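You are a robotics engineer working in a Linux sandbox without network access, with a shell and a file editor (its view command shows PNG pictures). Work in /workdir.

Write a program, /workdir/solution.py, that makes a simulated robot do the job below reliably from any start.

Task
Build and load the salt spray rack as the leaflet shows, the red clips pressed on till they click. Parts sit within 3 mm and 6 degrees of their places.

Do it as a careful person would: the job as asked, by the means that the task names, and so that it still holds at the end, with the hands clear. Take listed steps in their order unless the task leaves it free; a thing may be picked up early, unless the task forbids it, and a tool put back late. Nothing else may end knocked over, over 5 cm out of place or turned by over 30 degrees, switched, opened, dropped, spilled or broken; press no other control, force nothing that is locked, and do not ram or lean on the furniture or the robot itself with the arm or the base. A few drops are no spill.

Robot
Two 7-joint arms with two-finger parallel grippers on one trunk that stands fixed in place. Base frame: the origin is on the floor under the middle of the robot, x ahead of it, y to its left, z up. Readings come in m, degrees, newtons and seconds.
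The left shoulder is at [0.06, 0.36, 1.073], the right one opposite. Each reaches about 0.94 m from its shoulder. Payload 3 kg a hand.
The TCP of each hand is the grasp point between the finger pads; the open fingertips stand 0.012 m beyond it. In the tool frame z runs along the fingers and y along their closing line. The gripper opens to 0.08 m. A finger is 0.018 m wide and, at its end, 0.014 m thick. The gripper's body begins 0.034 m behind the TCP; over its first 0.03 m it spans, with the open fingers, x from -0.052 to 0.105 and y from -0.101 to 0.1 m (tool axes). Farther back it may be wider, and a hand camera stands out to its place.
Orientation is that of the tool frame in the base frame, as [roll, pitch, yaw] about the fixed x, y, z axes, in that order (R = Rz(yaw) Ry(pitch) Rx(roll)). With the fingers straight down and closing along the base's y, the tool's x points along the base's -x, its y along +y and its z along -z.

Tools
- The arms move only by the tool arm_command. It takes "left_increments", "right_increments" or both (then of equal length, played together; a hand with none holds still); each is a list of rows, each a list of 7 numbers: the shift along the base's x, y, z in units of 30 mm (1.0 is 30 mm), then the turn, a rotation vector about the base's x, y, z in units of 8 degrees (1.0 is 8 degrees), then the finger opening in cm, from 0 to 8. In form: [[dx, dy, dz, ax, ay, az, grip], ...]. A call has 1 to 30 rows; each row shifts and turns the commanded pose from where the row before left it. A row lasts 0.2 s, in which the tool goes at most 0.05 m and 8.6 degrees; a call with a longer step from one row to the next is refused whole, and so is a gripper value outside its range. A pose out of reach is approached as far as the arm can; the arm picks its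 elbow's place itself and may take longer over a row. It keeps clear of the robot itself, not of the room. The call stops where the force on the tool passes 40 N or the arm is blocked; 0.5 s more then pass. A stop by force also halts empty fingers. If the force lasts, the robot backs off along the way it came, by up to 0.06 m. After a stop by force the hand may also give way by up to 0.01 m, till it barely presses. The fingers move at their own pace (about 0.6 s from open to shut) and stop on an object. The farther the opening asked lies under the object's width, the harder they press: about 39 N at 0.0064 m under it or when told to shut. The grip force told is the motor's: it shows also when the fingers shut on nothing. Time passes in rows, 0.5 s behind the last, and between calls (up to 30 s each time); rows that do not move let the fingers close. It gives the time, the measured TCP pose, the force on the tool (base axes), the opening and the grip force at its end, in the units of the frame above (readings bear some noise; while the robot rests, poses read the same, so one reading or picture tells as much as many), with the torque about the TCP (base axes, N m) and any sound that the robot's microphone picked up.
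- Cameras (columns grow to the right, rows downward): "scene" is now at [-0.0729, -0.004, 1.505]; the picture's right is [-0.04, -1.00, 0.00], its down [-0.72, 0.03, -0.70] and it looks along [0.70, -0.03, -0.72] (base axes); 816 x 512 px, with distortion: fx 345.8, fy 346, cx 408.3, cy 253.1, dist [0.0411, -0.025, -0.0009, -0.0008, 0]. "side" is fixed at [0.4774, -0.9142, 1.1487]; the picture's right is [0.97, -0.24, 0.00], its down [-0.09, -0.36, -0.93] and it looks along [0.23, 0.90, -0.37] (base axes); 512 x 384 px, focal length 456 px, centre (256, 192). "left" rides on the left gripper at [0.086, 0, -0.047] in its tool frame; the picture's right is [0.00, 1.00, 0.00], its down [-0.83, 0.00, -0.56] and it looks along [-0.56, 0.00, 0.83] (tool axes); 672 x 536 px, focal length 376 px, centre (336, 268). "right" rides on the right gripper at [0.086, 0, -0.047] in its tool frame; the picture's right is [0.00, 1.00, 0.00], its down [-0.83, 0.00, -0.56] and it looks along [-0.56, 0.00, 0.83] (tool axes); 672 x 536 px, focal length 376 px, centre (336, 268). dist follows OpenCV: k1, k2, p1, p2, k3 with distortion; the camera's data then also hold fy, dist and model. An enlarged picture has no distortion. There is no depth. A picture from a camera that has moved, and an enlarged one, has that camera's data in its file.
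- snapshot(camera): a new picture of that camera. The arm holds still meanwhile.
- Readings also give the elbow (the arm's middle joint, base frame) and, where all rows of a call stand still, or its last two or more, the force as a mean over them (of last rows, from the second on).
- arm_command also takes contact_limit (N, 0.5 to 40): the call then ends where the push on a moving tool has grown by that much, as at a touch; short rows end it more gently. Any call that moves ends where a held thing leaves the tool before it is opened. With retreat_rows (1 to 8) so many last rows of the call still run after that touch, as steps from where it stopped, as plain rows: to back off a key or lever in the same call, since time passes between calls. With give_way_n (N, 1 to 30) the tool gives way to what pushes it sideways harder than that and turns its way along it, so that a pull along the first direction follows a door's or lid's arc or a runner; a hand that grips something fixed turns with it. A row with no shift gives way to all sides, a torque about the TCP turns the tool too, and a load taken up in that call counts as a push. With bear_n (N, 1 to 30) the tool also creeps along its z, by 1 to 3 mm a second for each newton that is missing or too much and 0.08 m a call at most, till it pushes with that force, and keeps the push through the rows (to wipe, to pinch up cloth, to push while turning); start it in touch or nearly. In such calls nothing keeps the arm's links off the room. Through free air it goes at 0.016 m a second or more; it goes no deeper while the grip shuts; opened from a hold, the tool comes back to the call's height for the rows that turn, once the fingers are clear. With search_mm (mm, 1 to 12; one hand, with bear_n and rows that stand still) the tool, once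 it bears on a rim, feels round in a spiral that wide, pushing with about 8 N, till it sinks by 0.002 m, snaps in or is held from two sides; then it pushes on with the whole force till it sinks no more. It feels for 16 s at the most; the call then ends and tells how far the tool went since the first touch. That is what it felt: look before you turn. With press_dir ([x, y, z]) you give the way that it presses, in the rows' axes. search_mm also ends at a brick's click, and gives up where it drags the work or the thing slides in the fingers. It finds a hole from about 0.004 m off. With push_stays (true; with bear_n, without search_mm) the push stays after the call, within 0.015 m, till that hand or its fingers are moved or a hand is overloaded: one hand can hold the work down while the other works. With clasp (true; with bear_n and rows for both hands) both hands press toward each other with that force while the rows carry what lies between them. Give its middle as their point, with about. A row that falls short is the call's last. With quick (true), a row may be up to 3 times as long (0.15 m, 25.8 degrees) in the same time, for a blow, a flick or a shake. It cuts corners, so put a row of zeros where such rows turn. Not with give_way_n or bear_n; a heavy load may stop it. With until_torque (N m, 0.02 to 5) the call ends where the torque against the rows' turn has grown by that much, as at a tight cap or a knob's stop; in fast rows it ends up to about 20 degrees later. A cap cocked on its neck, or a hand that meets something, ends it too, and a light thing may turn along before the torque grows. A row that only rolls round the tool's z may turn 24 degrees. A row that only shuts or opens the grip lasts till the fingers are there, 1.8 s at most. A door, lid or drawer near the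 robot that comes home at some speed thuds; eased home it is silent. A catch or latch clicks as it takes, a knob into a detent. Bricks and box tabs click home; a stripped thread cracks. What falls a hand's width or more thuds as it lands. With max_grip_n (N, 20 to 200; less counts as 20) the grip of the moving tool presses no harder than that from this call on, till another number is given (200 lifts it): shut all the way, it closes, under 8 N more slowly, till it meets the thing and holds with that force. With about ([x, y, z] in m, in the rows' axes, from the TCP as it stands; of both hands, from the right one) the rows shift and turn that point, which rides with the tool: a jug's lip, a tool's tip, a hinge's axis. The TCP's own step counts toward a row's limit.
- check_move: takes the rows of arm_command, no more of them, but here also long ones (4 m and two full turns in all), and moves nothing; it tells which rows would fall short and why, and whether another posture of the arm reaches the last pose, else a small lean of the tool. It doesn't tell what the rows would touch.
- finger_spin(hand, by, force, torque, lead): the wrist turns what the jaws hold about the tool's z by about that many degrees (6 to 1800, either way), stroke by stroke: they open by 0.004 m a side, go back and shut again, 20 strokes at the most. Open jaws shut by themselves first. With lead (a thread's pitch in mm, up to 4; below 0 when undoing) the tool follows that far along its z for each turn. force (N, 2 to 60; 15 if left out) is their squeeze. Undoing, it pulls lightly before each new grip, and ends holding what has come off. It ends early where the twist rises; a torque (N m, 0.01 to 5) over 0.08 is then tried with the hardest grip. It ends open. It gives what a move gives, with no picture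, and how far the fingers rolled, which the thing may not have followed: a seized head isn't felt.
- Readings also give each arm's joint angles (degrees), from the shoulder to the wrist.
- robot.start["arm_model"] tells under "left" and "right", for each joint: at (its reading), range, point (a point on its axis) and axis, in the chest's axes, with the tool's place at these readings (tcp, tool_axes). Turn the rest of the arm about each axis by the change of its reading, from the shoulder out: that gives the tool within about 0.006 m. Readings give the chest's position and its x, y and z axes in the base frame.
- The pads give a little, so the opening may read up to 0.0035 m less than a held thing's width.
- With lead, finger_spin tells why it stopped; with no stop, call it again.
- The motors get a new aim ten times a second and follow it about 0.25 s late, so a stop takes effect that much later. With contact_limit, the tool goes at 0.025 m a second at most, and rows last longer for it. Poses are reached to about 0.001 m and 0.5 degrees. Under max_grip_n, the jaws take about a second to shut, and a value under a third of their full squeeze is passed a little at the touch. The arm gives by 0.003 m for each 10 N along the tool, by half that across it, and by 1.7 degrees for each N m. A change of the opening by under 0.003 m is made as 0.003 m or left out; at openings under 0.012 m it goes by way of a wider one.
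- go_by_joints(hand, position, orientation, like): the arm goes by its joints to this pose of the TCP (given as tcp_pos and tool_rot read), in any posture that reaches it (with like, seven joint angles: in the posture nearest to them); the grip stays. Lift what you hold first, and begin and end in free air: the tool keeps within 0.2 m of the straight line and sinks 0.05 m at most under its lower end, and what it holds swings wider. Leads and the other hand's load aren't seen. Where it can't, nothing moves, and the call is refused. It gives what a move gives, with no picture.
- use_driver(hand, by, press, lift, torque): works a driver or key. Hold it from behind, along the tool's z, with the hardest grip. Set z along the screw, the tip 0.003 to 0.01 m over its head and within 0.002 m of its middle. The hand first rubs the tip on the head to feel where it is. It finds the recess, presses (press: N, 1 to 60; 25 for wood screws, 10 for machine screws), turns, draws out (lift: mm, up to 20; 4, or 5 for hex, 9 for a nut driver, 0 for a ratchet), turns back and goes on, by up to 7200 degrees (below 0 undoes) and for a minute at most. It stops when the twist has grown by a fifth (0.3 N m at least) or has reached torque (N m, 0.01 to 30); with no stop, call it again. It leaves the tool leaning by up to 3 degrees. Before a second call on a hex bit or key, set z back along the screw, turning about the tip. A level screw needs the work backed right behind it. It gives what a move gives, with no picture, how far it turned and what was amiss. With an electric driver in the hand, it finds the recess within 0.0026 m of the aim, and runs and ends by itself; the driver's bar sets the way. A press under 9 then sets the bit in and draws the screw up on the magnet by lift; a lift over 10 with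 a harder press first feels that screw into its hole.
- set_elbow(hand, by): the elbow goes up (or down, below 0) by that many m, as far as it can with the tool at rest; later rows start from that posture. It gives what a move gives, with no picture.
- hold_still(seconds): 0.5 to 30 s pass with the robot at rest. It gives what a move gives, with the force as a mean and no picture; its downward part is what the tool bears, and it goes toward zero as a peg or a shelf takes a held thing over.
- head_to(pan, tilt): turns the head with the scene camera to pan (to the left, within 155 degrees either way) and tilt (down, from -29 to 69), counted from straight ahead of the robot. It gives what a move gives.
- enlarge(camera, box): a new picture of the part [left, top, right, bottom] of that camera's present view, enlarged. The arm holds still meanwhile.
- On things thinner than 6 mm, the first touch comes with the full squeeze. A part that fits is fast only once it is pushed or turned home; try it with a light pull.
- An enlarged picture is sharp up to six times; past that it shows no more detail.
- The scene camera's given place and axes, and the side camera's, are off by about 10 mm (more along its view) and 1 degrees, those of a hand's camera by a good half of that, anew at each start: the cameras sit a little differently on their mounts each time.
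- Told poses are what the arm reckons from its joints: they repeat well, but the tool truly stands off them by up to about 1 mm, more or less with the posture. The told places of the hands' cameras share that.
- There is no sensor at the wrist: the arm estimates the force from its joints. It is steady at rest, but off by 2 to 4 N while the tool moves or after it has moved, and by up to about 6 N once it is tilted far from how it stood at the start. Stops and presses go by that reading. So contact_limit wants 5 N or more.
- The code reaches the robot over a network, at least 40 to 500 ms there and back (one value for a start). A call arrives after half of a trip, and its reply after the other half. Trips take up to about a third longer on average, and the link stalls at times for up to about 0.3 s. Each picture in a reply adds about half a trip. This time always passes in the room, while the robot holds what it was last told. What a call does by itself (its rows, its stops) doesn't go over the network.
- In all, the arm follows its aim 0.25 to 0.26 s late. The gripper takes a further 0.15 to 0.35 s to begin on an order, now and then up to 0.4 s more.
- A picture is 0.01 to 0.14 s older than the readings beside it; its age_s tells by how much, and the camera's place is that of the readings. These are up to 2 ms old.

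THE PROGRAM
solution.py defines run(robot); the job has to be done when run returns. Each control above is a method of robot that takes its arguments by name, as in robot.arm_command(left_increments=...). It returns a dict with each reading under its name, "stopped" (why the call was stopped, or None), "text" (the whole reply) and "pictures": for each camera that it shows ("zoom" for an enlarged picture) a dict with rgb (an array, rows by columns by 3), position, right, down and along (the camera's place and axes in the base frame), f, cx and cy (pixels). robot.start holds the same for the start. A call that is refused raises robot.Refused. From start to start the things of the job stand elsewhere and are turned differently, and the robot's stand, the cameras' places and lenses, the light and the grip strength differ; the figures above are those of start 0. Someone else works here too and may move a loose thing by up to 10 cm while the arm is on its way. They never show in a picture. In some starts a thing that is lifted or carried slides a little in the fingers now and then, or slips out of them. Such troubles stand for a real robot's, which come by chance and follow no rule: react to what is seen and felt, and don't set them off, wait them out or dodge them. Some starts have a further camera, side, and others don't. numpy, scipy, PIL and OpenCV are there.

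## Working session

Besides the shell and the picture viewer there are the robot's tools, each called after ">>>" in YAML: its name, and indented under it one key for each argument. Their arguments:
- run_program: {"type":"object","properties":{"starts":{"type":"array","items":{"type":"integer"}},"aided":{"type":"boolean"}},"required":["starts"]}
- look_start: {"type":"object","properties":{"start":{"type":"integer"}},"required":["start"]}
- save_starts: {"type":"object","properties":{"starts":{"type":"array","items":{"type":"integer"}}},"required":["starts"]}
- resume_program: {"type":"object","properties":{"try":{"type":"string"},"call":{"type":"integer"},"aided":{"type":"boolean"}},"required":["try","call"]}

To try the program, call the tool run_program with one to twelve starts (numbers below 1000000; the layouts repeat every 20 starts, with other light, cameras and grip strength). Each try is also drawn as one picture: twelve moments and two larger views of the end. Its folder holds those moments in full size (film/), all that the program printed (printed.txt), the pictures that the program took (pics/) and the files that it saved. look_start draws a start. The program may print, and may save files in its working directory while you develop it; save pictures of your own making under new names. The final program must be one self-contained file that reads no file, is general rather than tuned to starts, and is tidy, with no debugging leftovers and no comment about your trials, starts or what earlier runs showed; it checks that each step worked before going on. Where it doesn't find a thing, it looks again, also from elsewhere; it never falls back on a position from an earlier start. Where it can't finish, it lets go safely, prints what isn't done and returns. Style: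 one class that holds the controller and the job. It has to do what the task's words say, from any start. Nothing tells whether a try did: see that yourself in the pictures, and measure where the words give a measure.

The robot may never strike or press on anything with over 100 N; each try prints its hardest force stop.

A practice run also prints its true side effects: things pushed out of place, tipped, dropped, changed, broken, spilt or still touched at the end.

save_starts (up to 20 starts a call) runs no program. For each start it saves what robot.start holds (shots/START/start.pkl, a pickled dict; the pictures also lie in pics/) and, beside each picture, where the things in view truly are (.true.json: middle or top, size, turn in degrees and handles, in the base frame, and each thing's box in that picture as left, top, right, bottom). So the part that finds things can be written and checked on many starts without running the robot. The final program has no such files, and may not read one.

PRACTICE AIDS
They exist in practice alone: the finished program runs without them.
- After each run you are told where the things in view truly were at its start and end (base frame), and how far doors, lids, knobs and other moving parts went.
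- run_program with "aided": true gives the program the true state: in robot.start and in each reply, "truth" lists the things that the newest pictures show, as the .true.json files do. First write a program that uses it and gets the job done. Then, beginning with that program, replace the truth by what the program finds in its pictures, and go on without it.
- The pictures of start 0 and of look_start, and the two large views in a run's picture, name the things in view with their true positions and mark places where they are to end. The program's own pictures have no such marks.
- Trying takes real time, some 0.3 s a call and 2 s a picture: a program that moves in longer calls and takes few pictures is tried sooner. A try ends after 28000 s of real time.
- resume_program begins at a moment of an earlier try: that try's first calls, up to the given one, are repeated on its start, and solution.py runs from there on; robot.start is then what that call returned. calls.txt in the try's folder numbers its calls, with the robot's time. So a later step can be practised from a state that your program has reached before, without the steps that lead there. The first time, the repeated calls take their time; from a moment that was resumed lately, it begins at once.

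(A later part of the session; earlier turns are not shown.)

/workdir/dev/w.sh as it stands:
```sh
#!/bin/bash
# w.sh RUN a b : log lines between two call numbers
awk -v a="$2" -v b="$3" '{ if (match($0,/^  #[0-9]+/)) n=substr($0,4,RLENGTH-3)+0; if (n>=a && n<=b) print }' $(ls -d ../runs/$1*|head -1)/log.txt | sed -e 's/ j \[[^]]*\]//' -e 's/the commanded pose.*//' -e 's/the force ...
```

>>> run_program:
  starts: [194,149,200,201,202,203,204,205]

```text
start 194: the program ran to its end; ended at 1088 s after 402 calls; force stops 0; side effects: none; picture: runs/047_start194/film.png
truly, at the start (base frame, m): rack cheek middle [0.677, 0.426, 0.785], turned -85.0 degrees; hanger bar middle [0.794, 0.351, 0.764], turned -85.0 degrees; rack cheek middle [0.683, 0.362, 0.785], turned -85.0 degrees; hanger bar middle [0.935, 0.327, 0.746], turned 75.0 degrees; zinc sample bolt middle [0.815, -0.273, 0.774], turned 66.0 degrees; zinc sample bolt middle [0.685, -0.311, 0.774], turned -16.0 degrees; passivated sample bolt middle [0.672, -0.149, 0.774], turned -8.0 degrees; passivated sample bolt middle [0.715, -0.14, 0.774], turned -90.0 degrees; oxide sample bolt middle [0.732, -0.244, 0.774], turned 93.0 degrees; oxide sample bolt middle [0.593, -0.081, 0.766], turned -93.0 degrees; fog collector middle [0.761, -0.114, 0.778], turned 2.0 degrees; fog funnel middle [0.893, -0.252, 0.757], turned 176.0 degrees; reference panel middle [0.785, -0.278, 0.783], turned -90.0 degrees; locking clip middle [0.608, 0.275, 0.752], turned -175.0 degrees; locking clip middle [0.635, 0.177, 0.748], turned 91.0 degrees; specimen board middle [0.75, -0.21, 0.756], turned -90.0 degrees
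truly, at the end (base frame, m): rack cheek middle [0.818, 0.135, 0.791], turned 90.0 degrees; hanger bar middle [0.844, 0.05, 0.822], turned 90.0 degrees; rack cheek middle [0.818, -0.035, 0.791], turned 90.0 degrees; hanger bar middle [0.792, 0.05, 0.822], turned 90.0 degrees; zinc sample bolt middle [0.844, 0.1, 0.81], turned -150.0 degrees; zinc sample bolt middle [0.792, 0.099, 0.81], turned 30.0 degrees; passivated sample bolt middle [0.844, 0.05, 0.81], turned 30.0 degrees; passivated sample bolt middle [0.792, 0.05, 0.81], turned -151.0 degrees; oxide sample bolt middle [0.844, 0.0, 0.81], turned 150.0 degrees; oxide sample bolt middle [0.792, -0.001, 0.81], turned -150.0 degrees; fog collector middle [0.73, 0.12, 0.784], turned -18.0 degrees; fog funnel middle [0.729, 0.12, 0.811], turned 24.0 degrees; reference panel middle [0.736, -0.005, 0.79], turned -90.0 degrees; locking clip middle [0.818, 0.135, 0.83], turned 90.0 degrees; locking clip middle [0.818, -0.035, 0.83], turned -90.0 degrees
survey done, missing []
SETBACK #355 the fingers did not close well on the funnel
SETBACK #370 the hand was stopped on its way
seated 15 of 15, calls 402, sim 1088 s, real 1569 s

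start 149: the program ran to its end; ended at 801 s after 357 calls; force stops 0; side effects: none; picture: runs/047_start149/film.png
truly, at the start (base frame, m): rack cheek middle [0.661, 0.305, 0.785], turned -84.0 degrees; hanger bar middle [0.779, 0.232, 0.764], turned -84.0 degrees; rack cheek middle [0.667, 0.24, 0.785], turned -84.0 degrees; hanger bar middle [0.881, 0.242, 0.757], turned 126.0 degrees; zinc sample bolt middle [0.587, -0.292, 0.766], turned -45.0 degrees; zinc sample bolt middle [0.74, -0.369, 0.774], turned 161.0 degrees; passivated sample bolt middle [0.633, -0.178, 0.766], turned 40.0 degrees; passivated sample bolt middle [0.736, -0.254, 0.774], turned -117.0 degrees; oxide sample bolt middle [0.769, -0.304, 0.774], turned 160.0 degrees; oxide sample bolt middle [0.831, -0.37, 0.774], turned -162.0 degrees; fog collector middle [0.785, -0.24, 0.778], turned -90.0 degrees; fog funnel middle [0.946, -0.275, 0.771], turned -79.0 degrees; reference panel middle [0.785, -0.378, 0.783], turned -90.0 degrees; locking clip middle [0.78, 0.366, 0.748], turned 71.0 degrees; locking clip middle [0.631, -0.032, 0.748], turned 160.0 degrees; frame board middle [0.734, 0.227, 0.751], turned -84.0 degrees
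truly, at the end (base frame, m): rack cheek middle [0.818, 0.035, 0.791], turned 90.0 degrees; hanger bar middle [0.844, -0.051, 0.822], turned 90.0 degrees; rack cheek middle [0.818, -0.135, 0.791], turned -90.0 degrees; hanger bar middle [0.792, -0.049, 0.822], turned 90.0 degrees; zinc sample bolt middle [0.844, -0.001, 0.81], turned -29.0 degrees; zinc sample bolt middle [0.792, 0.001, 0.81], turned -150.0 degrees; passivated sample bolt middle [0.792, -0.049, 0.81], turned -90.0 degrees; passivated sample bolt middle [0.844, -0.05, 0.81], turned 30.0 degrees; oxide sample bolt middle [0.844, -0.101, 0.81], turned -150.0 degrees; oxide sample bolt middle [0.791, -0.099, 0.81], turned -90.0 degrees; fog collector middle [0.73, 0.021, 0.784], turned -56.0 degrees; fog funnel middle [0.73, 0.02, 0.81], turned -54.0 degrees; reference panel middle [0.736, -0.105, 0.79], turned -90.0 degrees; locking clip middle [0.818, 0.035, 0.83], turned -90.0 degrees; locking clip middle [0.818, -0.135, 0.83], turned -90.0 degrees
survey done, missing []
SETBACK #81 the bar slid in the fingers
SETBACK #212 the yellow bolt did not come up
seated 15 of 15, calls 357, sim 801 s, real 1142 s

start 200: the program ran to its end; ended at 770 s after 342 calls; force stops 0; side effects: none; picture: runs/047_start200/film.png
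truly, at the start (base frame, m): rack cheek middle [0.638, 0.307, 0.785], turned -96.0 degrees; hanger bar middle [0.738, 0.211, 0.764], turned -96.0 degrees; rack cheek middle [0.631, 0.243, 0.785], turned -96.0 degrees; hanger bar middle [0.796, 0.204, 0.764], turned -96.0 degrees; zinc sample bolt middle [0.768, -0.295, 0.774], turned -30.0 degrees; zinc sample bolt middle [0.614, -0.454, 0.748], turned -28.0 degrees; passivated sample bolt middle [0.622, -0.22, 0.774], turned -70.0 degrees; passivated sample bolt middle [0.712, -0.19, 0.766], turned -168.0 degrees; oxide sample bolt middle [0.666, -0.277, 0.774], turned -150.0 degrees; oxide sample bolt middle [0.863, -0.39, 0.766], turned 131.0 degrees; fog collector middle [0.735, -0.24, 0.778], turned -90.0 degrees; fog funnel middle [0.579, -0.4, 0.779], turned 87.0 degrees; reference panel middle [0.735, -0.378, 0.783], turned -90.0 degrees; locking clip middle [0.888, 0.232, 0.748], turned 79.0 degrees; locking clip middle [0.663, 0.131, 0.756], turned -5.0 degrees; specimen board middle [0.7, -0.31, 0.756], turned -90.0 degrees
truly, at the end (base frame, m): rack cheek middle [0.768, 0.035, 0.791], turned -90.0 degrees; hanger bar middle [0.743, -0.051, 0.822], turned -90.0 degrees; rack cheek middle [0.768, -0.135, 0.791], turned -90.0 degrees; hanger bar middle [0.794, -0.05, 0.822], turned -90.0 degrees; zinc sample bolt middle [0.794, 0.0, 0.81], turned -150.0 degrees; zinc sample bolt middle [0.742, -0.002, 0.81], turned 150.0 degrees; passivated sample bolt middle [0.794, -0.05, 0.81], turned -30.0 degrees; passivated sample bolt middle [0.742, -0.051, 0.81], turned -150.0 degrees; oxide sample bolt middle [0.794, -0.1, 0.81], turned 90.0 degrees; oxide sample bolt middle [0.743, -0.101, 0.81], turned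 -90.0 degrees; fog collector middle [0.681, 0.02, 0.784], turned 44.0 degrees; fog funnel middle [0.68, 0.02, 0.811], turned -177.0 degrees; reference panel middle [0.686, -0.105, 0.79], turned 90.0 degrees; locking clip middle [0.768, 0.035, 0.83], turned -90.0 degrees; locking clip middle [0.768, -0.135, 0.83], turned 90.0 degrees; specimen board middle [0.7, -0.31, 0.756], turned -90.0 degrees
survey done, missing []
seated 15 of 15, calls 342, sim 770 s, real 1137 s

start 201: the program ran to its end; ended at 841 s after 348 calls; force stops 0; side effects: none; picture: runs/047_start201/film.png
truly, at the start (base frame, m): rack cheek middle [0.695, 0.272, 0.785], turned -95.0 degrees; hanger bar middle [0.797, 0.178, 0.764], turned -95.0 degrees; rack cheek middle [0.689, 0.207, 0.785], turned -95.0 degrees; hanger bar middle [0.927, 0.231, 0.746], turned 109.0 degrees; zinc sample bolt middle [0.919, -0.424, 0.766], turned 91.0 degrees; zinc sample bolt middle [0.727, -0.469, 0.774], turned -15.0 degrees; passivated sample bolt middle [0.693, -0.244, 0.766], turned 44.0 degrees; passivated sample bolt middle [0.715, -0.29, 0.774], turned -90.0 degrees; oxide sample bolt middle [0.696, -0.365, 0.774], turned 5.0 degrees; oxide sample bolt middle [0.827, -0.443, 0.774], turned 20.0 degrees; fog collector middle [0.785, -0.29, 0.778], turned -90.0 degrees; fog funnel middle [0.905, -0.347, 0.757], turned -20.0 degrees; reference panel middle [0.785, -0.428, 0.783], turned -90.0 degrees; locking clip middle [0.659, 0.337, 0.748], turned -85.0 degrees; locking clip middle [0.629, 0.004, 0.748], turned 132.0 degrees; frame board middle [0.752, 0.182, 0.751], turned -95.0 degrees
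truly, at the end (base frame, m): rack cheek middle [0.818, -0.015, 0.791], turned -90.0 degrees; hanger bar middle [0.793, -0.1, 0.822], turned -90.0 degrees; rack cheek middle [0.818, -0.185, 0.791], turned -90.0 degrees; hanger bar middle [0.844, -0.101, 0.822], turned -90.0 degrees; zinc sample bolt middle [0.793, -0.05, 0.81], turned 30.0 degrees; zinc sample bolt middle [0.845, -0.05, 0.81], turned 149.0 degrees; passivated sample bolt middle [0.793, -0.1, 0.81], turned -30.0 degrees; passivated sample bolt middle [0.845, -0.101, 0.81], turned 89.0 degrees; oxide sample bolt middle [0.793, -0.15, 0.81], turned -30.0 degrees; oxide sample bolt middle [0.844, -0.151, 0.81], turned 90.0 degrees; fog collector middle [0.73, -0.029, 0.784], turned 47.0 degrees; fog funnel middle [0.73, -0.03, 0.81], turned 46.0 degrees; reference panel middle [0.735, -0.154, 0.79], turned -90.0 degrees; locking clip middle [0.818, -0.185, 0.83], turned -90.0 degrees; locking clip middle [0.818, -0.015, 0.83], turned -91.0 degrees
survey done, missing []
seated 15 of 15, calls 348, sim 841 s, real 1322 s

start 202: the program ran to its end; ended at 873 s after 363 calls; force stops 0; side effects: none; picture: runs/047_start202/film.png
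truly, at the start (base frame, m): rack cheek middle [0.697, 0.305, 0.785], turned -88.0 degrees; hanger bar middle [0.805, 0.254, 0.764], turned -97.0 degrees; rack cheek middle [0.699, 0.24, 0.785], turned -88.0 degrees; hanger bar middle [0.868, 0.226, 0.764], turned -88.0 degrees; zinc sample bolt middle [0.584, -0.323, 0.766], turned 166.0 degrees; zinc sample bolt middle [0.686, -0.45, 0.766], turned -126.0 degrees; passivated sample bolt middle [0.671, -0.172, 0.748], turned 64.0 degrees; passivated sample bolt middle [0.725, -0.208, 0.774], turned 89.0 degrees; oxide sample bolt middle [0.74, -0.313, 0.774], turned -104.0 degrees; oxide sample bolt middle [0.629, -0.297, 0.774], turned 68.0 degrees; fog collector middle [0.785, -0.24, 0.778], turned -90.0 degrees; fog funnel middle [0.919, -0.331, 0.771], turned -154.0 degrees; reference panel middle [0.785, -0.378, 0.783], turned -90.0 degrees; locking clip middle [0.606, 0.198, 0.748], turned -2.0 degrees; locking clip middle [0.62, 0.071, 0.748], turned -39.0 degrees; frame board middle [0.765, 0.222, 0.751], turned -88.0 degrees
truly, at the end (base frame, m): rack cheek middle [0.818, 0.035, 0.791], turned 90.0 degrees; hanger bar middle [0.791, -0.051, 0.822], turned -90.0 degrees; rack cheek middle [0.818, -0.135, 0.791], turned -90.0 degrees; hanger bar middle [0.843, -0.049, 0.822], turned 90.0 degrees; zinc sample bolt middle [0.843, 0.0, 0.81], turned 149.0 degrees; zinc sample bolt middle [0.792, -0.001, 0.81], turned -90.0 degrees; passivated sample bolt middle [0.791, -0.051, 0.81], turned -29.0 degrees; passivated sample bolt middle [0.844, -0.049, 0.81], turned 90.0 degrees; oxide sample bolt middle [0.843, -0.1, 0.81], turned 150.0 degrees; oxide sample bolt middle [0.791, -0.101, 0.81], turned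 -31.0 degrees; fog collector middle [0.73, 0.02, 0.784], turned 49.0 degrees; fog funnel middle [0.73, 0.02, 0.81], turned -131.0 degrees; reference panel middle [0.735, -0.105, 0.79], turned -90.0 degrees; locking clip middle [0.818, 0.035, 0.83], turned 90.0 degrees; locking clip middle [0.818, -0.135, 0.83], turned 90.0 degrees
survey done, missing []
seated 15 of 15, calls 363, sim 873 s, real 1244 s

start 203: the program ran to its end; ended at 910 s after 370 calls; force stops 0; side effects: none; picture: runs/047_start203/film.png
truly, at the start (base frame, m): rack cheek middle [0.669, 0.388, 0.785], turned -95.0 degrees; hanger bar middle [0.748, 0.299, 0.763], turned -103.0 degrees; rack cheek middle [0.663, 0.323, 0.785], turned -95.0 degrees; hanger bar middle [0.872, 0.346, 0.752], turned 72.0 degrees; zinc sample bolt middle [0.623, -0.307, 0.774], turned -55.0 degrees; zinc sample bolt middle [0.645, -0.385, 0.766], turned -21.0 degrees; passivated sample bolt middle [0.628, -0.212, 0.774], turned 20.0 degrees; passivated sample bolt middle [0.664, -0.153, 0.774], turned 4.0 degrees; oxide sample bolt middle [0.664, -0.251, 0.774], turned -88.0 degrees; oxide sample bolt middle [0.862, -0.279, 0.748], turned -58.0 degrees; fog collector middle [0.732, -0.178, 0.778], turned -88.0 degrees; fog funnel middle [0.824, -0.226, 0.779], turned 31.0 degrees; reference panel middle [0.737, -0.316, 0.783], turned -88.0 degrees; locking clip middle [0.652, 0.264, 0.763], turned -95.0 degrees; locking clip middle [0.599, 0.18, 0.748], turned 81.0 degrees; specimen board middle [0.699, -0.249, 0.756], turned -88.0 degrees
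truly, at the end (base frame, m): rack cheek middle [0.768, 0.085, 0.791], turned -90.0 degrees; hanger bar middle [0.793, 0.0, 0.822], turned -90.0 degrees; rack cheek middle [0.767, -0.085, 0.791], turned -90.0 degrees; hanger bar middle [0.742, 0.001, 0.822], turned -90.0 degrees; zinc sample bolt middle [0.741, 0.051, 0.81], turned 149.0 degrees; zinc sample bolt middle [0.793, 0.05, 0.81], turned 29.0 degrees; passivated sample bolt middle [0.742, 0.0, 0.81], turned -31.0 degrees; passivated sample bolt middle [0.793, 0.0, 0.81], turned 149.0 degrees; oxide sample bolt middle [0.793, -0.05, 0.81], turned -31.0 degrees; oxide sample bolt middle [0.742, -0.049, 0.81], turned -150.0 degrees; fog collector middle [0.679, 0.07, 0.784], turned -134.0 degrees; fog funnel middle [0.679, 0.07, 0.81], turned 46.0 degrees; reference panel middle [0.684, -0.055, 0.79], turned 90.0 degrees; locking clip middle [0.767, -0.085, 0.83], turned 90.0 degrees; locking clip middle [0.768, 0.085, 0.83], turned -90.0 degrees
survey done, missing []
SETBACK #147 the clip is not where it was
seated 15 of 15, calls 370, sim 909 s, real 1270 s

start 204: the program ran to its end; ended at 1170 s after 503 calls; force stops 1, the hardest at 40 N; side effects: none; picture: runs/047_start204/film.png
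truly, at the start (base frame, m): rack cheek middle [0.631, 0.29, 0.785], turned -98.0 degrees; hanger bar middle [0.728, 0.19, 0.764], turned -98.0 degrees; rack cheek middle [0.622, 0.226, 0.785], turned -98.0 degrees; hanger bar middle [0.785, 0.182, 0.764], turned -98.0 degrees; zinc sample bolt middle [0.89, -0.312, 0.766], turned 45.0 degrees; zinc sample bolt middle [0.659, -0.496, 0.766], turned 158.0 degrees; passivated sample bolt middle [0.603, -0.27, 0.774], turned 52.0 degrees; passivated sample bolt middle [0.665, -0.29, 0.774], turned -90.0 degrees; oxide sample bolt middle [0.721, -0.324, 0.774], turned -53.0 degrees; oxide sample bolt middle [0.579, -0.508, 0.766], turned 15.0 degrees; fog collector middle [0.729, -0.256, 0.778], turned 80.0 degrees; fog funnel middle [0.735, -0.558, 0.771], turned -131.0 degrees; reference panel middle [0.735, -0.428, 0.783], turned -90.0 degrees; locking clip middle [0.878, 0.159, 0.748], turned 165.0 degrees; locking clip middle [0.592, 0.01, 0.748], turned 99.0 degrees; specimen board middle [0.7, -0.36, 0.756], turned -90.0 degrees
truly, at the end (base frame, m): rack cheek middle [0.765, -0.015, 0.791], turned -89.0 degrees; hanger bar middle [0.741, -0.1, 0.822], turned -89.0 degrees; rack cheek middle [0.767, -0.185, 0.791], turned 91.0 degrees; hanger bar middle [0.792, -0.099, 0.822], turned -89.0 degrees; zinc sample bolt middle [0.74, -0.05, 0.81], turned 90.0 degrees; zinc sample bolt middle [0.792, -0.048, 0.81], turned -28.0 degrees; passivated sample bolt middle [0.741, -0.1, 0.81], turned -30.0 degrees; passivated sample bolt middle [0.792, -0.098, 0.81], turned 150.0 degrees; oxide sample bolt middle [0.741, -0.15, 0.81], turned -90.0 degrees; oxide sample bolt middle [0.793, -0.149, 0.81], turned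 90.0 degrees; fog collector middle [0.678, -0.031, 0.784], turned 46.0 degrees; fog funnel middle [0.678, -0.031, 0.811], turned 145.0 degrees; reference panel middle [0.685, -0.155, 0.79], turned -89.0 degrees; locking clip middle [0.765, -0.015, 0.83], turned 90.0 degrees; locking clip middle [0.767, -0.185, 0.83], turned -90.0 degrees; specimen board middle [0.7, -0.36, 0.756], turned -90.0 degrees
survey done, missing []
SETBACK #72 the cheek did not go in
SETBACK #80 the cheek did not go in
SETBACK #82 the hand was stopped on its way
SETBACK #120 the bar could go nowhere in that grip
SETBACK #126 the bar is not where it was
SETBACK #318 the hand was stopped on its way
SETBACK #385 the hand was stopped on its way
SETBACK #443 the hand was stopped on its way
seated 15 of 15, calls 503, sim 1170 s, real 1680 s

start 205: the program ran to its end; ended at 1304 s after 535 calls; force stops 1, the hardest at 40 N; side effects: none; picture: runs/047_start205/film.png
truly, at the start (base frame, m): rack cheek middle [0.623, 0.34, 0.785], turned -88.0 degrees; hanger bar middle [0.736, 0.259, 0.764], turned -88.0 degrees; rack cheek middle [0.625, 0.275, 0.785], turned -88.0 degrees; hanger bar middle [0.825, 0.248, 0.759], turned 74.0 degrees; zinc sample bolt middle [0.859, -0.341, 0.766], turned -55.0 degrees; zinc sample bolt middle [0.69, -0.344, 0.774], turned -173.0 degrees; passivated sample bolt middle [0.586, -0.124, 0.766], turned -176.0 degrees; passivated sample bolt middle [0.665, -0.19, 0.774], turned -90.0 degrees; oxide sample bolt middle [0.709, -0.212, 0.774], turned -29.0 degrees; oxide sample bolt middle [0.894, -0.208, 0.766], turned -98.0 degrees; fog collector middle [0.729, -0.121, 0.77], turned 21.0 degrees; fog funnel middle [0.593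, -0.414, 0.771], turned -54.0 degrees; reference panel middle [0.735, -0.328, 0.783], turned -90.0 degrees; locking clip middle [0.689, 0.413, 0.748], turned 108.0 degrees; locking clip middle [0.55, 0.01, 0.748], turned -21.0 degrees; specimen board middle [0.7, -0.26, 0.756], turned -90.0 degrees
truly, at the end (base frame, m): rack cheek middle [0.768, -0.085, 0.791], turned -90.0 degrees; hanger bar middle [0.743, 0.0, 0.822], turned -90.0 degrees; rack cheek middle [0.769, 0.085, 0.791], turned -90.0 degrees; hanger bar middle [0.795, -0.001, 0.822], turned -90.0 degrees; zinc sample bolt middle [0.743, 0.05, 0.81], turned -31.0 degrees; zinc sample bolt middle [0.795, 0.049, 0.81], turned 90.0 degrees; passivated sample bolt middle [0.743, 0.0, 0.81], turned -90.0 degrees; passivated sample bolt middle [0.795, -0.001, 0.81], turned 90.0 degrees; oxide sample bolt middle [0.795, -0.051, 0.81], turned 30.0 degrees; oxide sample bolt middle [0.743, -0.05, 0.81], turned 29.0 degrees; fog collector middle [0.68, 0.07, 0.784], turned -84.0 degrees; fog funnel middle [0.68, 0.071, 0.811], turned 21.0 degrees; reference panel middle [0.686, -0.055, 0.79], turned 90.0 degrees; locking clip middle [0.768, -0.085, 0.83], turned 90.0 degrees; locking clip middle [0.769, 0.085, 0.83], turned 90.0 degrees
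survey done, missing []
SETBACK #140 the hand was stopped on its way
SETBACK #198 the hand was stopped on its way
SETBACK #208 the clip is not where it was
SETBACK #221 the clip did not come up
SETBACK #264 the hand was stopped on its way
SETBACK #330 the clip did not come up
seated 15 of 15, calls 535, sim 1304 s, real 1854 s
```

```bash
cd /workdir/dev; ./w.sh 047_start204 56 130 | cut -c1-210
```

```text
  #56 150s r n=30  pos [0.4607, -0.4162, 1.0533] F [1.4, -1.2, 0.2] op 0.016 gf 0.1 |   
  #57 151s r n=5  pos [0.42, -0.4506, 1.0727] F [2.1, -0.4, -0.5] op 0.016 gf 0.1 |   
  #58 154s go_by l n=0  pos [0.6297, 0.3604, 1.0132] F [0.3, -0.1, -1.1] op 0.08 gf 0.0 |   
  #59 157s l n=11  pos [0.6314, 0.2903, 0.8929] F [0.7, 0.7, 0.0] op 0.0163 gf 0.1 |   
  #60 160s l n=6  pos [0.6321, 0.2898, 0.8524] F [-0.9, 0.5, -0.8] op 0.0163 gf 0.2 |   
  #61 look l off [-0.3  0.4  0.2] [ 0.  -0.1 -0. ]
   confirm cheek share 0.94 moved [0.3 0.3 0.3] [-0.1 -0.1 -0.1]
  #62 163s l n=12 cl7 pos [0.6313, 0.2912, 0.8076] F [0.3, 0.7, -0.1] op 0.0163 gf 0.1 |   
  #63 164s l n=1 {'max_grip_n': 200} pos [0.6313, 0.2912, 0.8076] F [0.5, 0.3, 0.4] op 0.008 gf 38.2 |   
  #64 167s l n=11  pos [0.6306, 0.2908, 0.8578] F [-0.5, 0.3, -2.7] op 0.008 gf 38.8 |   
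  #65 look l off [-0.1  0.4  0.3] [ 0.  -0.1  0.1]
   held cheek share 0.85 moved [ 0.9 -0.1  0.1] [-0.2 -0.8 -0.1]
PUT  seat cost 0.1 lean 9 give 0 lift 0.0 open 16 at [ 0.768 -0.015  0.813]
  #66 171s l n=15  pos [0.7678, -0.0157, 0.8679] F [1.2, 0.4, -1.5] op 0.008 gf 39.0 |   
  #67 173s l n=5  pos [0.7687, -0.0156, 0.8411] F [-0.2, -0.1, -0.1] op 0.008 gf 39.0 |   
  #68 look l off [-0.   0.3  0.4] [ 0.  -0.1  0. ]
   held cheek share 0.86 moved [-0.   0.1 -0.3] [ 0.2  0.  -0. ]
   base base share 0.87 moved [-0.4  1.4  0.3] [-0.1 -0.1  0. ]
  #69 175s l n=5  pos [0.768, -0.0141, 0.8359] F [2.4, -0.7, 3.0] op 0.008 gf 39.3 |   
  #70 177s l n=11 cl10 pos [0.7677, -0.0142, 0.8223] F [1.6, -0.7, -0.5] op 0.008 gf 38.8 | stopped in row 10: contact; 
   inserted short 9.3 miss [-0.4  0.1 -9.3] [-0.   0.3 -0.1]
  #71 179s l n=5 cl10 pos [0.7674, -0.0143, 0.8222] F [2.2, -0.5, -0.2] op 0.008 gf 39.0 | stopped in row 4: contact; 
   inserted short 9.2 miss [ 0.3  0.1 -9.2] [-0.1  0.4 -0.2]
  #72 181s l n=7  pos [0.7666, -0.0138, 0.8487] F [-0.3, -1.1, -2.8] op 0.008 gf 39.1 |   
SETBACK #72 the cheek did not go in
  #73 182s l n=5  pos [0.7666, -0.0137, 0.8788] F [-0.7, 0.2, -3.1] op 0.008 gf 39.6 |   
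PUT  seat cost 9.1 lean 9 give 0 lift 0.0 open 16 at [ 0.767 -0.014  0.813]
  #74 184s l n=5  pos [0.7671, -0.0147, 0.8688] F [0.3, 1.1, -0.6] op 0.008 gf 38.8 |   
  #75 186s l n=5  pos [0.7671, -0.0135, 0.8424] F [0.0, 0.6, -1.2] op 0.008 gf 38.8 |   
  #76 look l off [-0.1  0.2  0.3] [ 0.  -0.1  0. ]
   held cheek share 0.85 moved [ 0.4  0.  -0.2] [ 0.  -0.7  0.1]
   base base share 0.85 moved [-1.2  0.1  0.1] [-0.1 -0.   0.2]
  #77 188s l n=6  pos [0.7666, -0.0139, 0.8357] F [3.2, 1.2, 2.9] op 0.008 gf 39.3 |   
  #78 190s l n=10 cl10 pos [0.7665, -0.0142, 0.8226] F [0.8, 0.6, 2.3] op 0.008 gf 39.0 | stopped in row 8: contact; 
   inserted short 9.2 miss [-0.7  0.3 -9.2] [-0.1  0.2 -0.3]
  #79 192s l n=5 cl10 pos [0.7664, -0.014, 0.8225] F [-0.4, 0.7, 0.8] op 0.008 gf 38.7 | stopped in row 4: contact; 
   inserted short 9.1 miss [ 0.1 -0.2 -9.1] [-0.   0.1 -0.1]
  #80 194s l n=7  pos [0.7651, -0.0141, 0.8491] F [-1.2, 0.2, -3.1] op 0.008 gf 39.2 |   
SETBACK #80 the cheek did not go in
  #81 196s l n=5  pos [0.7653, -0.014, 0.8793] F [-0.1, 0.2, -2.6] op 0.008 gf 39.1 |   
PUT  park cost 14.5 lean 8 give 0 lift 0.0 open 16 at [0.709 0.341 0.799]
  #82 203s l n=28  pos [0.7095, 0.3398, 0.8696] F [-0.9, -0.1, 0.6] op 0.0 gf 28.0 | stopped in row 28: the held thing left the tool; 
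SETBACK #82 the hand was stopped on its way
  #83 205s l n=5  pos [0.7089, 0.3398, 0.9002] F [-1.1, -0.6, -1.6] op 0.0 gf 28.1 |   
CHECKPOINT 83
  #84 207s l n=7  pos [0.7775, 0.3636, 0.9321] F [-0.4, -1.5, 0.4] op 0.08 gf 0.1 |   
  #85 look l off [-0.2  0.1  0. ] [ 0.  -0.1  0. ]
  #86 212s l n=19  pos [0.6552, 0.3862, 0.9342] F [0.1, -0.7, -1.0] op 0.08 gf 0.0 |   
  #87 look l off [ 0.2  0.6 -0.1] [ 0.  -0.1  0. ]
  #88 217s l n=19  pos [0.696, 0.2686, 0.9321] F [-0.3, 0.7, -1.2] op 0.08 gf 0.2 |   
  #89 look l off [0.1 0.1 0.3] [-0.  -0.1  0.1]
   recheck frame board share 0.68 moved [-0.2 -0.6  0.1] [ 0.  -0.1  0. ]
   base base share 0.66 moved [ 0.1  0.3 -0. ] [0.  0.  0.1]
   sits cheek share 0.00 moved [0. 0. 0.] [0. 0. 0.]
TAKE left cheek cost 4.1 lean 0 give 0 lift 0.0 open 16 at [0.772 0.336 0.791]
  #90 223s l n=14  pos [0.7715, 0.3356, 0.8491] F [-0.2, -0.8, 0.3] op 0.0155 gf 0.0 |   
  #91 224s l n=3  pos [0.7722, 0.3359, 0.8408] F [-0.3, -0.6, 0.6] op 0.0155 gf 0.1 |   
  #92 look l off [-0.1  0.3  0.1] [ 0.1 -0.1  0. ]
   confirm cheek share 0.93 moved [-0.   0.4  0.8] [ 0.4  0.1 -0.2]
  #93 228s l n=13 cl7 pos [0.7728, 0.3358, 0.7917] F [-1.5, 0.2, 1.3] op 0.0155 gf 0.1 |   
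  #94 229s l n=1 {'max_grip_n': 200} pos [0.7728, 0.3358, 0.7917] F [-1.3, 0.2, 1.3] op 0.008 gf 39.4 |   
  #95 232s l n=11  pos [0.7723, 0.3359, 0.8419] F [-1.5, -0.3, -2.4] op 0.008 gf 39.3 |   
  #96 look l off [-0.1  0.3  0.2] [-0.  -0.1  0.1]
   held cheek share 0.89 moved [ 0.3  0.1 -0. ] [-0.   0.3 -0.1]
PUT  seat cost 2.0 lean 0 give 0 lift 0.0 open 16 at [ 0.737 -0.013  0.806]
  #97 238s l n=26  pos [0.7362, -0.0154, 0.8607] F [-1.6, -0.7, -0.9] op 0.008 gf 38.9 |   
  #98 240s l n=5  pos [0.7375, -0.0129, 0.8357] F [0.2, -0.5, -1.0] op 0.008 gf 38.7 |   
  #99 look l off [-0.3  0.3  0.1] [-0.  -0.1  0.1]
   held cheek share 0.89 moved [0.2 0.  0.1] [-0.1  0.   0.2]
   base base share 0.80 moved [-0.2 -0.1 -0.1] [ 0.  -0.   0.2]
  #100 242s l n=6  pos [0.7364, -0.0142, 0.8263] F [-0.1, -0.3, -0.1] op 0.008 gf 39.1 |   
  #101 244s l n=10 cl10 pos [0.7361, -0.0148, 0.8201] F [-3.3, 0.7, 2.8] op 0.008 gf 39.2 | stopped in row 7: contact; 
   inserted short 14.5 miss [  0.3   1.  -14.5] [ 0.2  0.4 -0.4]
  #102 245s l n=7 cl10 pos [0.736, -0.015, 0.8199] F [-4.3, 1.2, 2.3] op 0.008 gf 39.4 | stopped in row 4: contact; 
   inserted short 14.3 miss [  0.1   0.2 -14.3] [-0.1  0.7 -0.4]
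  #103 249s l n=2 {'bear_n': 9, 'search_mm': 4, 'press_dir': [0.0003109024224385936, -0.001245017511531926, -0.999999176635201]} pos [0.7348, -0.0141, 0.8055] F [-0.4, 0.1, 0.8] op 0.008 gf 
   inserted short -0.1 miss [1.6 0.3 0.1] [ 0.6  0.2 -0.6]
  #104 250s l n=1  pos [0.7348, -0.0141, 0.8056] F [-0.4, 0.1, -0.2] op 0.016 gf 0.0 |   
  #105 252s l n=6  pos [0.7349, -0.0141, 0.8563] F [-1.6, -0.6, -0.9] op 0.016 gf 0.2 |   
  #106 look l off [-0.1  0.2  0.1] [ 0.  -0.1  0.1]
   base base share 0.89 moved [-0.4 -0.2 -0.2] [ 0.  -0.   0.1]
   sits cheek share 0.91 moved [-0.5 -0.1  0.8] [-0.  -0.2  0.4]
CHECKPOINT 106
TAKE right bar cost 3.4 lean 30 give 0 lift 0.0 open 34 at [0.725 0.165 0.774]
  #107 260s l n=24  pos [0.4206, 0.4503, 1.0719] F [-0.2, -1.0, -0.3] op 0.016 gf 0.1 |   
  #108 262s go_by r n=0  pos [0.6306, -0.3597, 1.0129] F [0.7, -0.9, 1.9] op 0.016 gf 0.0 |   
  #109 268s r n=25  pos [0.7249, 0.1647, 0.8283] F [2.3, 0.3, -0.6] op 0.034 gf 0.0 |   
  #110 270s r n=4  pos [0.7235, 0.1641, 0.8039] F [0.4, -0.3, -0.6] op 0.034 gf 0.0 |   
  #111 look r off [ 0.8 -0.1  0.3] [-0.  -0.1  0. ]
   confirm bar share 0.93 moved [ 1.  -0.8  1.5] [ 0.1 -0.3 -0.3]
  #112 272s r n=8 cl7 pos [0.7253, 0.1646, 0.7748] F [-1.0, 1.0, -0.9] op 0.034 gf 0.1 |   
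  #113 274s r n=1 {'max_grip_n': 200} pos [0.7253, 0.1645, 0.7749] F [-1.2, 0.7, -0.7] op 0.0255 gf 38.9 |   
  #114 276s r n=11  pos [0.7253, 0.1649, 0.8252] F [0.8, -1.0, -1.3] op 0.0255 gf 39.1 |   
  #115 look r off [ 0.7 -0.  -0. ] [ 0.  -0.1  0.1]
   held bar share 0.83 moved [-0.7 -3.6 15.3] [1.4 0.  0.4]
PUT None
  #116 280s r n=4  pos [0.7252, 0.165, 0.8258] F [0.7, -1.0, -1.1] op 0.0255 gf 38.9 |   
  #117 282s r n=4  pos [0.7252, 0.1637, 0.8054] F [0.0, -0.2, -0.4] op 0.0255 gf 39.3 |   
  #118 285s r n=14 cl6 pos [0.7254, 0.1654, 0.7753] F [2.3, 1.0, -0.8] op 0.0255 gf 38.0 |   
  #119 286s r n=1  pos [0.7255, 0.1653, 0.7755] F [2.2, 0.9, -0.1] op 0.0345 gf 0.0 |   
  #120 288s r n=5  pos [0.7255, 0.1647, 0.8184] F [-0.8, -1.0, -0.7] op 0.0345 gf 0.1 |   
SETBACK #120 the bar could go nowhere in that grip
  #121 290s r n=5  pos [0.7256, 0.1656, 0.8488] F [1.3, 1.4, 0.7] op 0.0345 gf 0.2 |   
CHECKPOINT 121
TAKE left bar cost 5.0 lean 29 give 0 lift 0.0 open 34 at [0.736 0.233 0.792]
  #122 298s r n=28  pos [0.4183, -0.4514, 1.0724] F [0.7, -0.8, -0.1] op 0.0345 gf 0.0 |   
  #123 300s go_by l n=0  pos [0.6307, 0.3598, 1.0133] F [-0.4, -0.2, -0.4] op 0.016 gf 0.0 |   
  #124 303s l n=12  pos [0.7355, 0.2329, 0.878] F [-0.4, -1.5, -0.2] op 0.034 gf 0.1 |   
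  #125 305s l n=7  pos [0.7358, 0.2329, 0.8217] F [-0.2, -1.0, 1.4] op 0.034 gf 0.0 |   
  #126 look l off [-0.2  0.7 -0.1] [-0.  -0.1  0.1]
   confirm bar share 0.34 moved [ 0.1  0.9 -0.1] [ 0.  -0.2  0.2]
SETBACK #126 the bar is not where it was
  #127 307s l n=5  pos [0.736, 0.2335, 0.8517] F [-1.7, -1.3, -1.4] op 0.034 gf 0.0 |   
CHECKPOINT 127
  #128 311s l n=18  pos [0.8016, 0.1833, 0.933] F [-2.0, 0.6, 0.2] op 0.08 gf 0.0 |   
  #129 look l off [-0.2  0.3  0.1] [ 0.  -0.1  0.1]
  #130 315s l n=15  pos [0.7316, 0.2588, 0.9331] F [0.7, -1.2, -0.2] op 0.08 gf 0.1 |   
```

```bash
cd /workdir/dev; grep -n "force\|SETBACK" ../runs/047_start205/log.txt | sed 's/ j \[.*\] |/ |/' | cut -c1-260; grep -n "force\|SETBACK" ../runs/047_start204/log.txt | sed 's/ j \[.*\] |/ |/' | cut -c1-260
```

```text
57:  #50 136s arm_c r n=9 {'contact_limit': 6} pos [0.6965, -0.4198, 0.7938] F [-1.1, -0.4, 2.6] op 0.0316 gf 19.2 | stopped in row 9 (right hand): the force on the tool changed by as much as was asked; the commanded pose now l  
134:  #98 236s arm_c l n=8 {'contact_limit': 10} pos [0.7952, -0.0013, 0.8449] F [0.1, -0.7, -0.7] op 0.0253 gf 37.8 | stopped in row 6 (left hand): the force on the tool changed by as much as was asked; the commanded pose now li  
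136:  #99 238s arm_c l n=6 {'contact_limit': 10} pos [0.7948, -0.001, 0.8449] F [0.9, -1.2, 0.0] op 0.0253 gf 38.3 | stopped in row 4 (left hand): the force on the tool changed by as much as was asked; the commanded pose now li  
205:SETBACK #140 the hand was stopped on its way
278:  #187 485s arm_c l n=22 {'contact_limit': 30} pos [0.7644, -0.0867, 0.8399] F [-0.5, 1.6, 5.1] op 0.0155 gf 38.4 | stopped in row 13 (left hand): the force on the tool changed by as much as was asked; the commanded pose now l snap 
296:SETBACK #198 the hand was stopped on its way
313:SETBACK #208 the clip is not where it was
334:SETBACK #221 the clip did not come up
398:SETBACK #264 the hand was stopped on its way
416:  #275 710s arm_c l n=16 {'contact_limit': 6} pos [0.7589, 0.1576, 0.7822] F [0.8, -1.1, 1.7] op 0.0 gf 29.7 | stopped in row 16 (left hand): the force on the tool changed by as much as was asked; the commanded pose now l  
437:  #289 751s arm_c l n=11 {'bear_n': 8, 'press_dir': [0, 0, -1]} pos [0.7962, 0.1378, 0.777] F [0.3, 0.9, -0.2] op 0.0006 gf 0.1 | stopped in row 6 (left hand): the force on the tool passed its limit at 40 N (the readings are from after the   
456:  #301 788s arm_c l n=16 {'contact_limit': 6} pos [0.7949, 0.1282, 0.7713] F [0.3, -0.9, 1.3] op 0.0 gf 28.4 | stopped in row 16 (left hand): the force on the tool changed by as much as was asked; the commanded pose now l  
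499:SETBACK #330 the clip did not come up
550:  #363 950s arm_c l n=22 {'contact_limit': 30} pos [0.7672, 0.0836, 0.8398] F [-3.9, 2.4, 3.7] op 0.0155 gf 37.9 | stopped in row 10 (left hand): the force on the tool changed by as much as was asked; the commanded pose now l snap 
654:  #425 1078s arm_c r n=19 {'contact_limit': 10} pos [0.7429, 0.0488, 0.8832] F [-0.1, 0.4, 0.0] op 0.0171 gf 37.7 | stopped in row 7 (right hand): the force on the tool changed by as much as was asked; the commanded pose now l  
656:  #426 1080s arm_c r n=17 {'contact_limit': 10} pos [0.7427, 0.0481, 0.8832] F [-0.6, -0.6, -0.9] op 0.0171 gf 38.0 | stopped in row 5 (right hand): the force on the tool changed by as much as was asked; the commanded pose now l  
794:  #508 1247s arm_c r n=9 {'contact_limit': 10} pos [0.6801, 0.0703, 0.8161] F [-2.7, 0.6, -0.4] op 0.0316 gf 18.7 | stopped in row 6 (right hand): the force on the tool changed by as much as was asked; the commanded pose now l  
88:  #70 177s arm_c l n=11 {'contact_limit': 10} pos [0.7677, -0.0142, 0.8223] F [1.6, -0.7, -0.5] op 0.008 gf 38.8 | stopped in row 10 (left hand): the force on the tool changed by as much as was asked; the commanded pose now l  
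90:  #71 179s arm_c l n=5 {'contact_limit': 10} pos [0.7674, -0.0143, 0.8222] F [2.2, -0.5, -0.2] op 0.008 gf 39.0 | stopped in row 4 (left hand): the force on the tool changed by as much as was asked; the commanded pose now li  
93:SETBACK #72 the cheek did not go in
102:  #78 190s arm_c l n=10 {'contact_limit': 10} pos [0.7665, -0.0142, 0.8226] F [0.8, 0.6, 2.3] op 0.008 gf 39.0 | stopped in row 8 (left hand): the force on the tool changed by as much as was asked; the commanded pose now li  
104:  #79 192s arm_c l n=5 {'contact_limit': 10} pos [0.7664, -0.014, 0.8225] F [-0.4, 0.7, 0.8] op 0.008 gf 38.7 | stopped in row 4 (left hand): the force on the tool changed by as much as was asked; the commanded pose now li  
107:SETBACK #80 the cheek did not go in
111:SETBACK #82 the hand was stopped on its way
140:  #101 244s arm_c l n=10 {'contact_limit': 10} pos [0.7361, -0.0148, 0.8201] F [-3.3, 0.7, 2.8] op 0.008 gf 39.2 | stopped in row 7 (left hand): the force on the tool changed by as much as was asked; the commanded pose now li  
142:  #102 245s arm_c l n=7 {'contact_limit': 10} pos [0.736, -0.015, 0.8199] F [-4.3, 1.2, 2.3] op 0.008 gf 39.4 | stopped in row 4 (left hand): the force on the tool changed by as much as was asked; the commanded pose now li  
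170:SETBACK #120 the bar could go nowhere in that grip
180:SETBACK #126 the bar is not where it was
287:  #190 450s arm_c l n=22 {'contact_limit': 30} pos [0.7678, -0.1885, 0.8395] F [-3.2, 3.9, 1.6] op 0.0155 gf 38.2 | stopped in row 12 (left hand): the force on the tool changed by as much as was asked; the commanded pose now l snap 
298:  #197 467s arm_c l n=16 {'contact_limit': 6} pos [0.8786, 0.1314, 0.7737] F [-0.8, -0.9, -0.5] op 0.0 gf 30.4 | stopped in row 16 (left hand): the force on the tool changed by as much as was asked; the commanded pose now l  
370:  #245 591s arm_c l n=22 {'contact_limit': 30} pos [0.766, -0.0146, 0.8399] F [-1.8, 1.7, 3.3] op 0.0155 gf 39.0 | stopped in row 13 (left hand): the force on the tool changed by as much as was asked; the commanded pose now l snap 
494:SETBACK #318 the hand was stopped on its way
539:  #345 790s arm_c r n=16 {'contact_limit': 6} pos [0.6624, -0.2669, 0.7797] F [-0.7, 1.0, 4.0] op 0.0 gf 29.6 | stopped in row 16 (right hand): the force on the tool changed by as much as was asked; the commanded pose now   
558:  #357 825s arm_c r n=16 {'contact_limit': 6} pos [0.6328, -0.2481, 0.775] F [1.0, -1.4, -0.7] op 0.0 gf 30.0 | stopped in row 16 (right hand): the force on the tool changed by as much as was asked; the commanded pose now   
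559:  #358 827s arm_c r n=7 {'bear_n': 8, 'press_dir': [0, 0, -1]} pos [0.6291, -0.2395, 0.7725] F [0.5, -0.2, -1.3] op 0.01 gf 1.5 | stopped in row 7 (right hand): the force on the tool passed its limit at 40 N (the readings are from after the  
576:  #369 862s arm_c r n=16 {'contact_limit': 6} pos [0.6323, -0.2682, 0.7761] F [0.5, -0.5, 0.5] op 0.0 gf 30.5 | stopped in row 16 (right hand): the force on the tool changed by as much as was asked; the commanded pose now   
602:SETBACK #385 the hand was stopped on its way
636:  #407 964s arm_c l n=9 {'contact_limit': 10} pos [0.7329, -0.0944, 0.86] F [-0.7, 0.0, 1.1] op 0.0105 gf 39.4 | stopped in row 6 (left hand): the force on the tool changed by as much as was asked; the commanded pose now li  
638:  #408 966s arm_c l n=7 {'contact_limit': 10} pos [0.7334, -0.0938, 0.86] F [-1.6, 1.0, 1.2] op 0.0103 gf 38.8 | stopped in row 5 (left hand): the force on the tool changed by as much as was asked; the commanded pose now li  
694:SETBACK #443 the hand was stopped on its way
```

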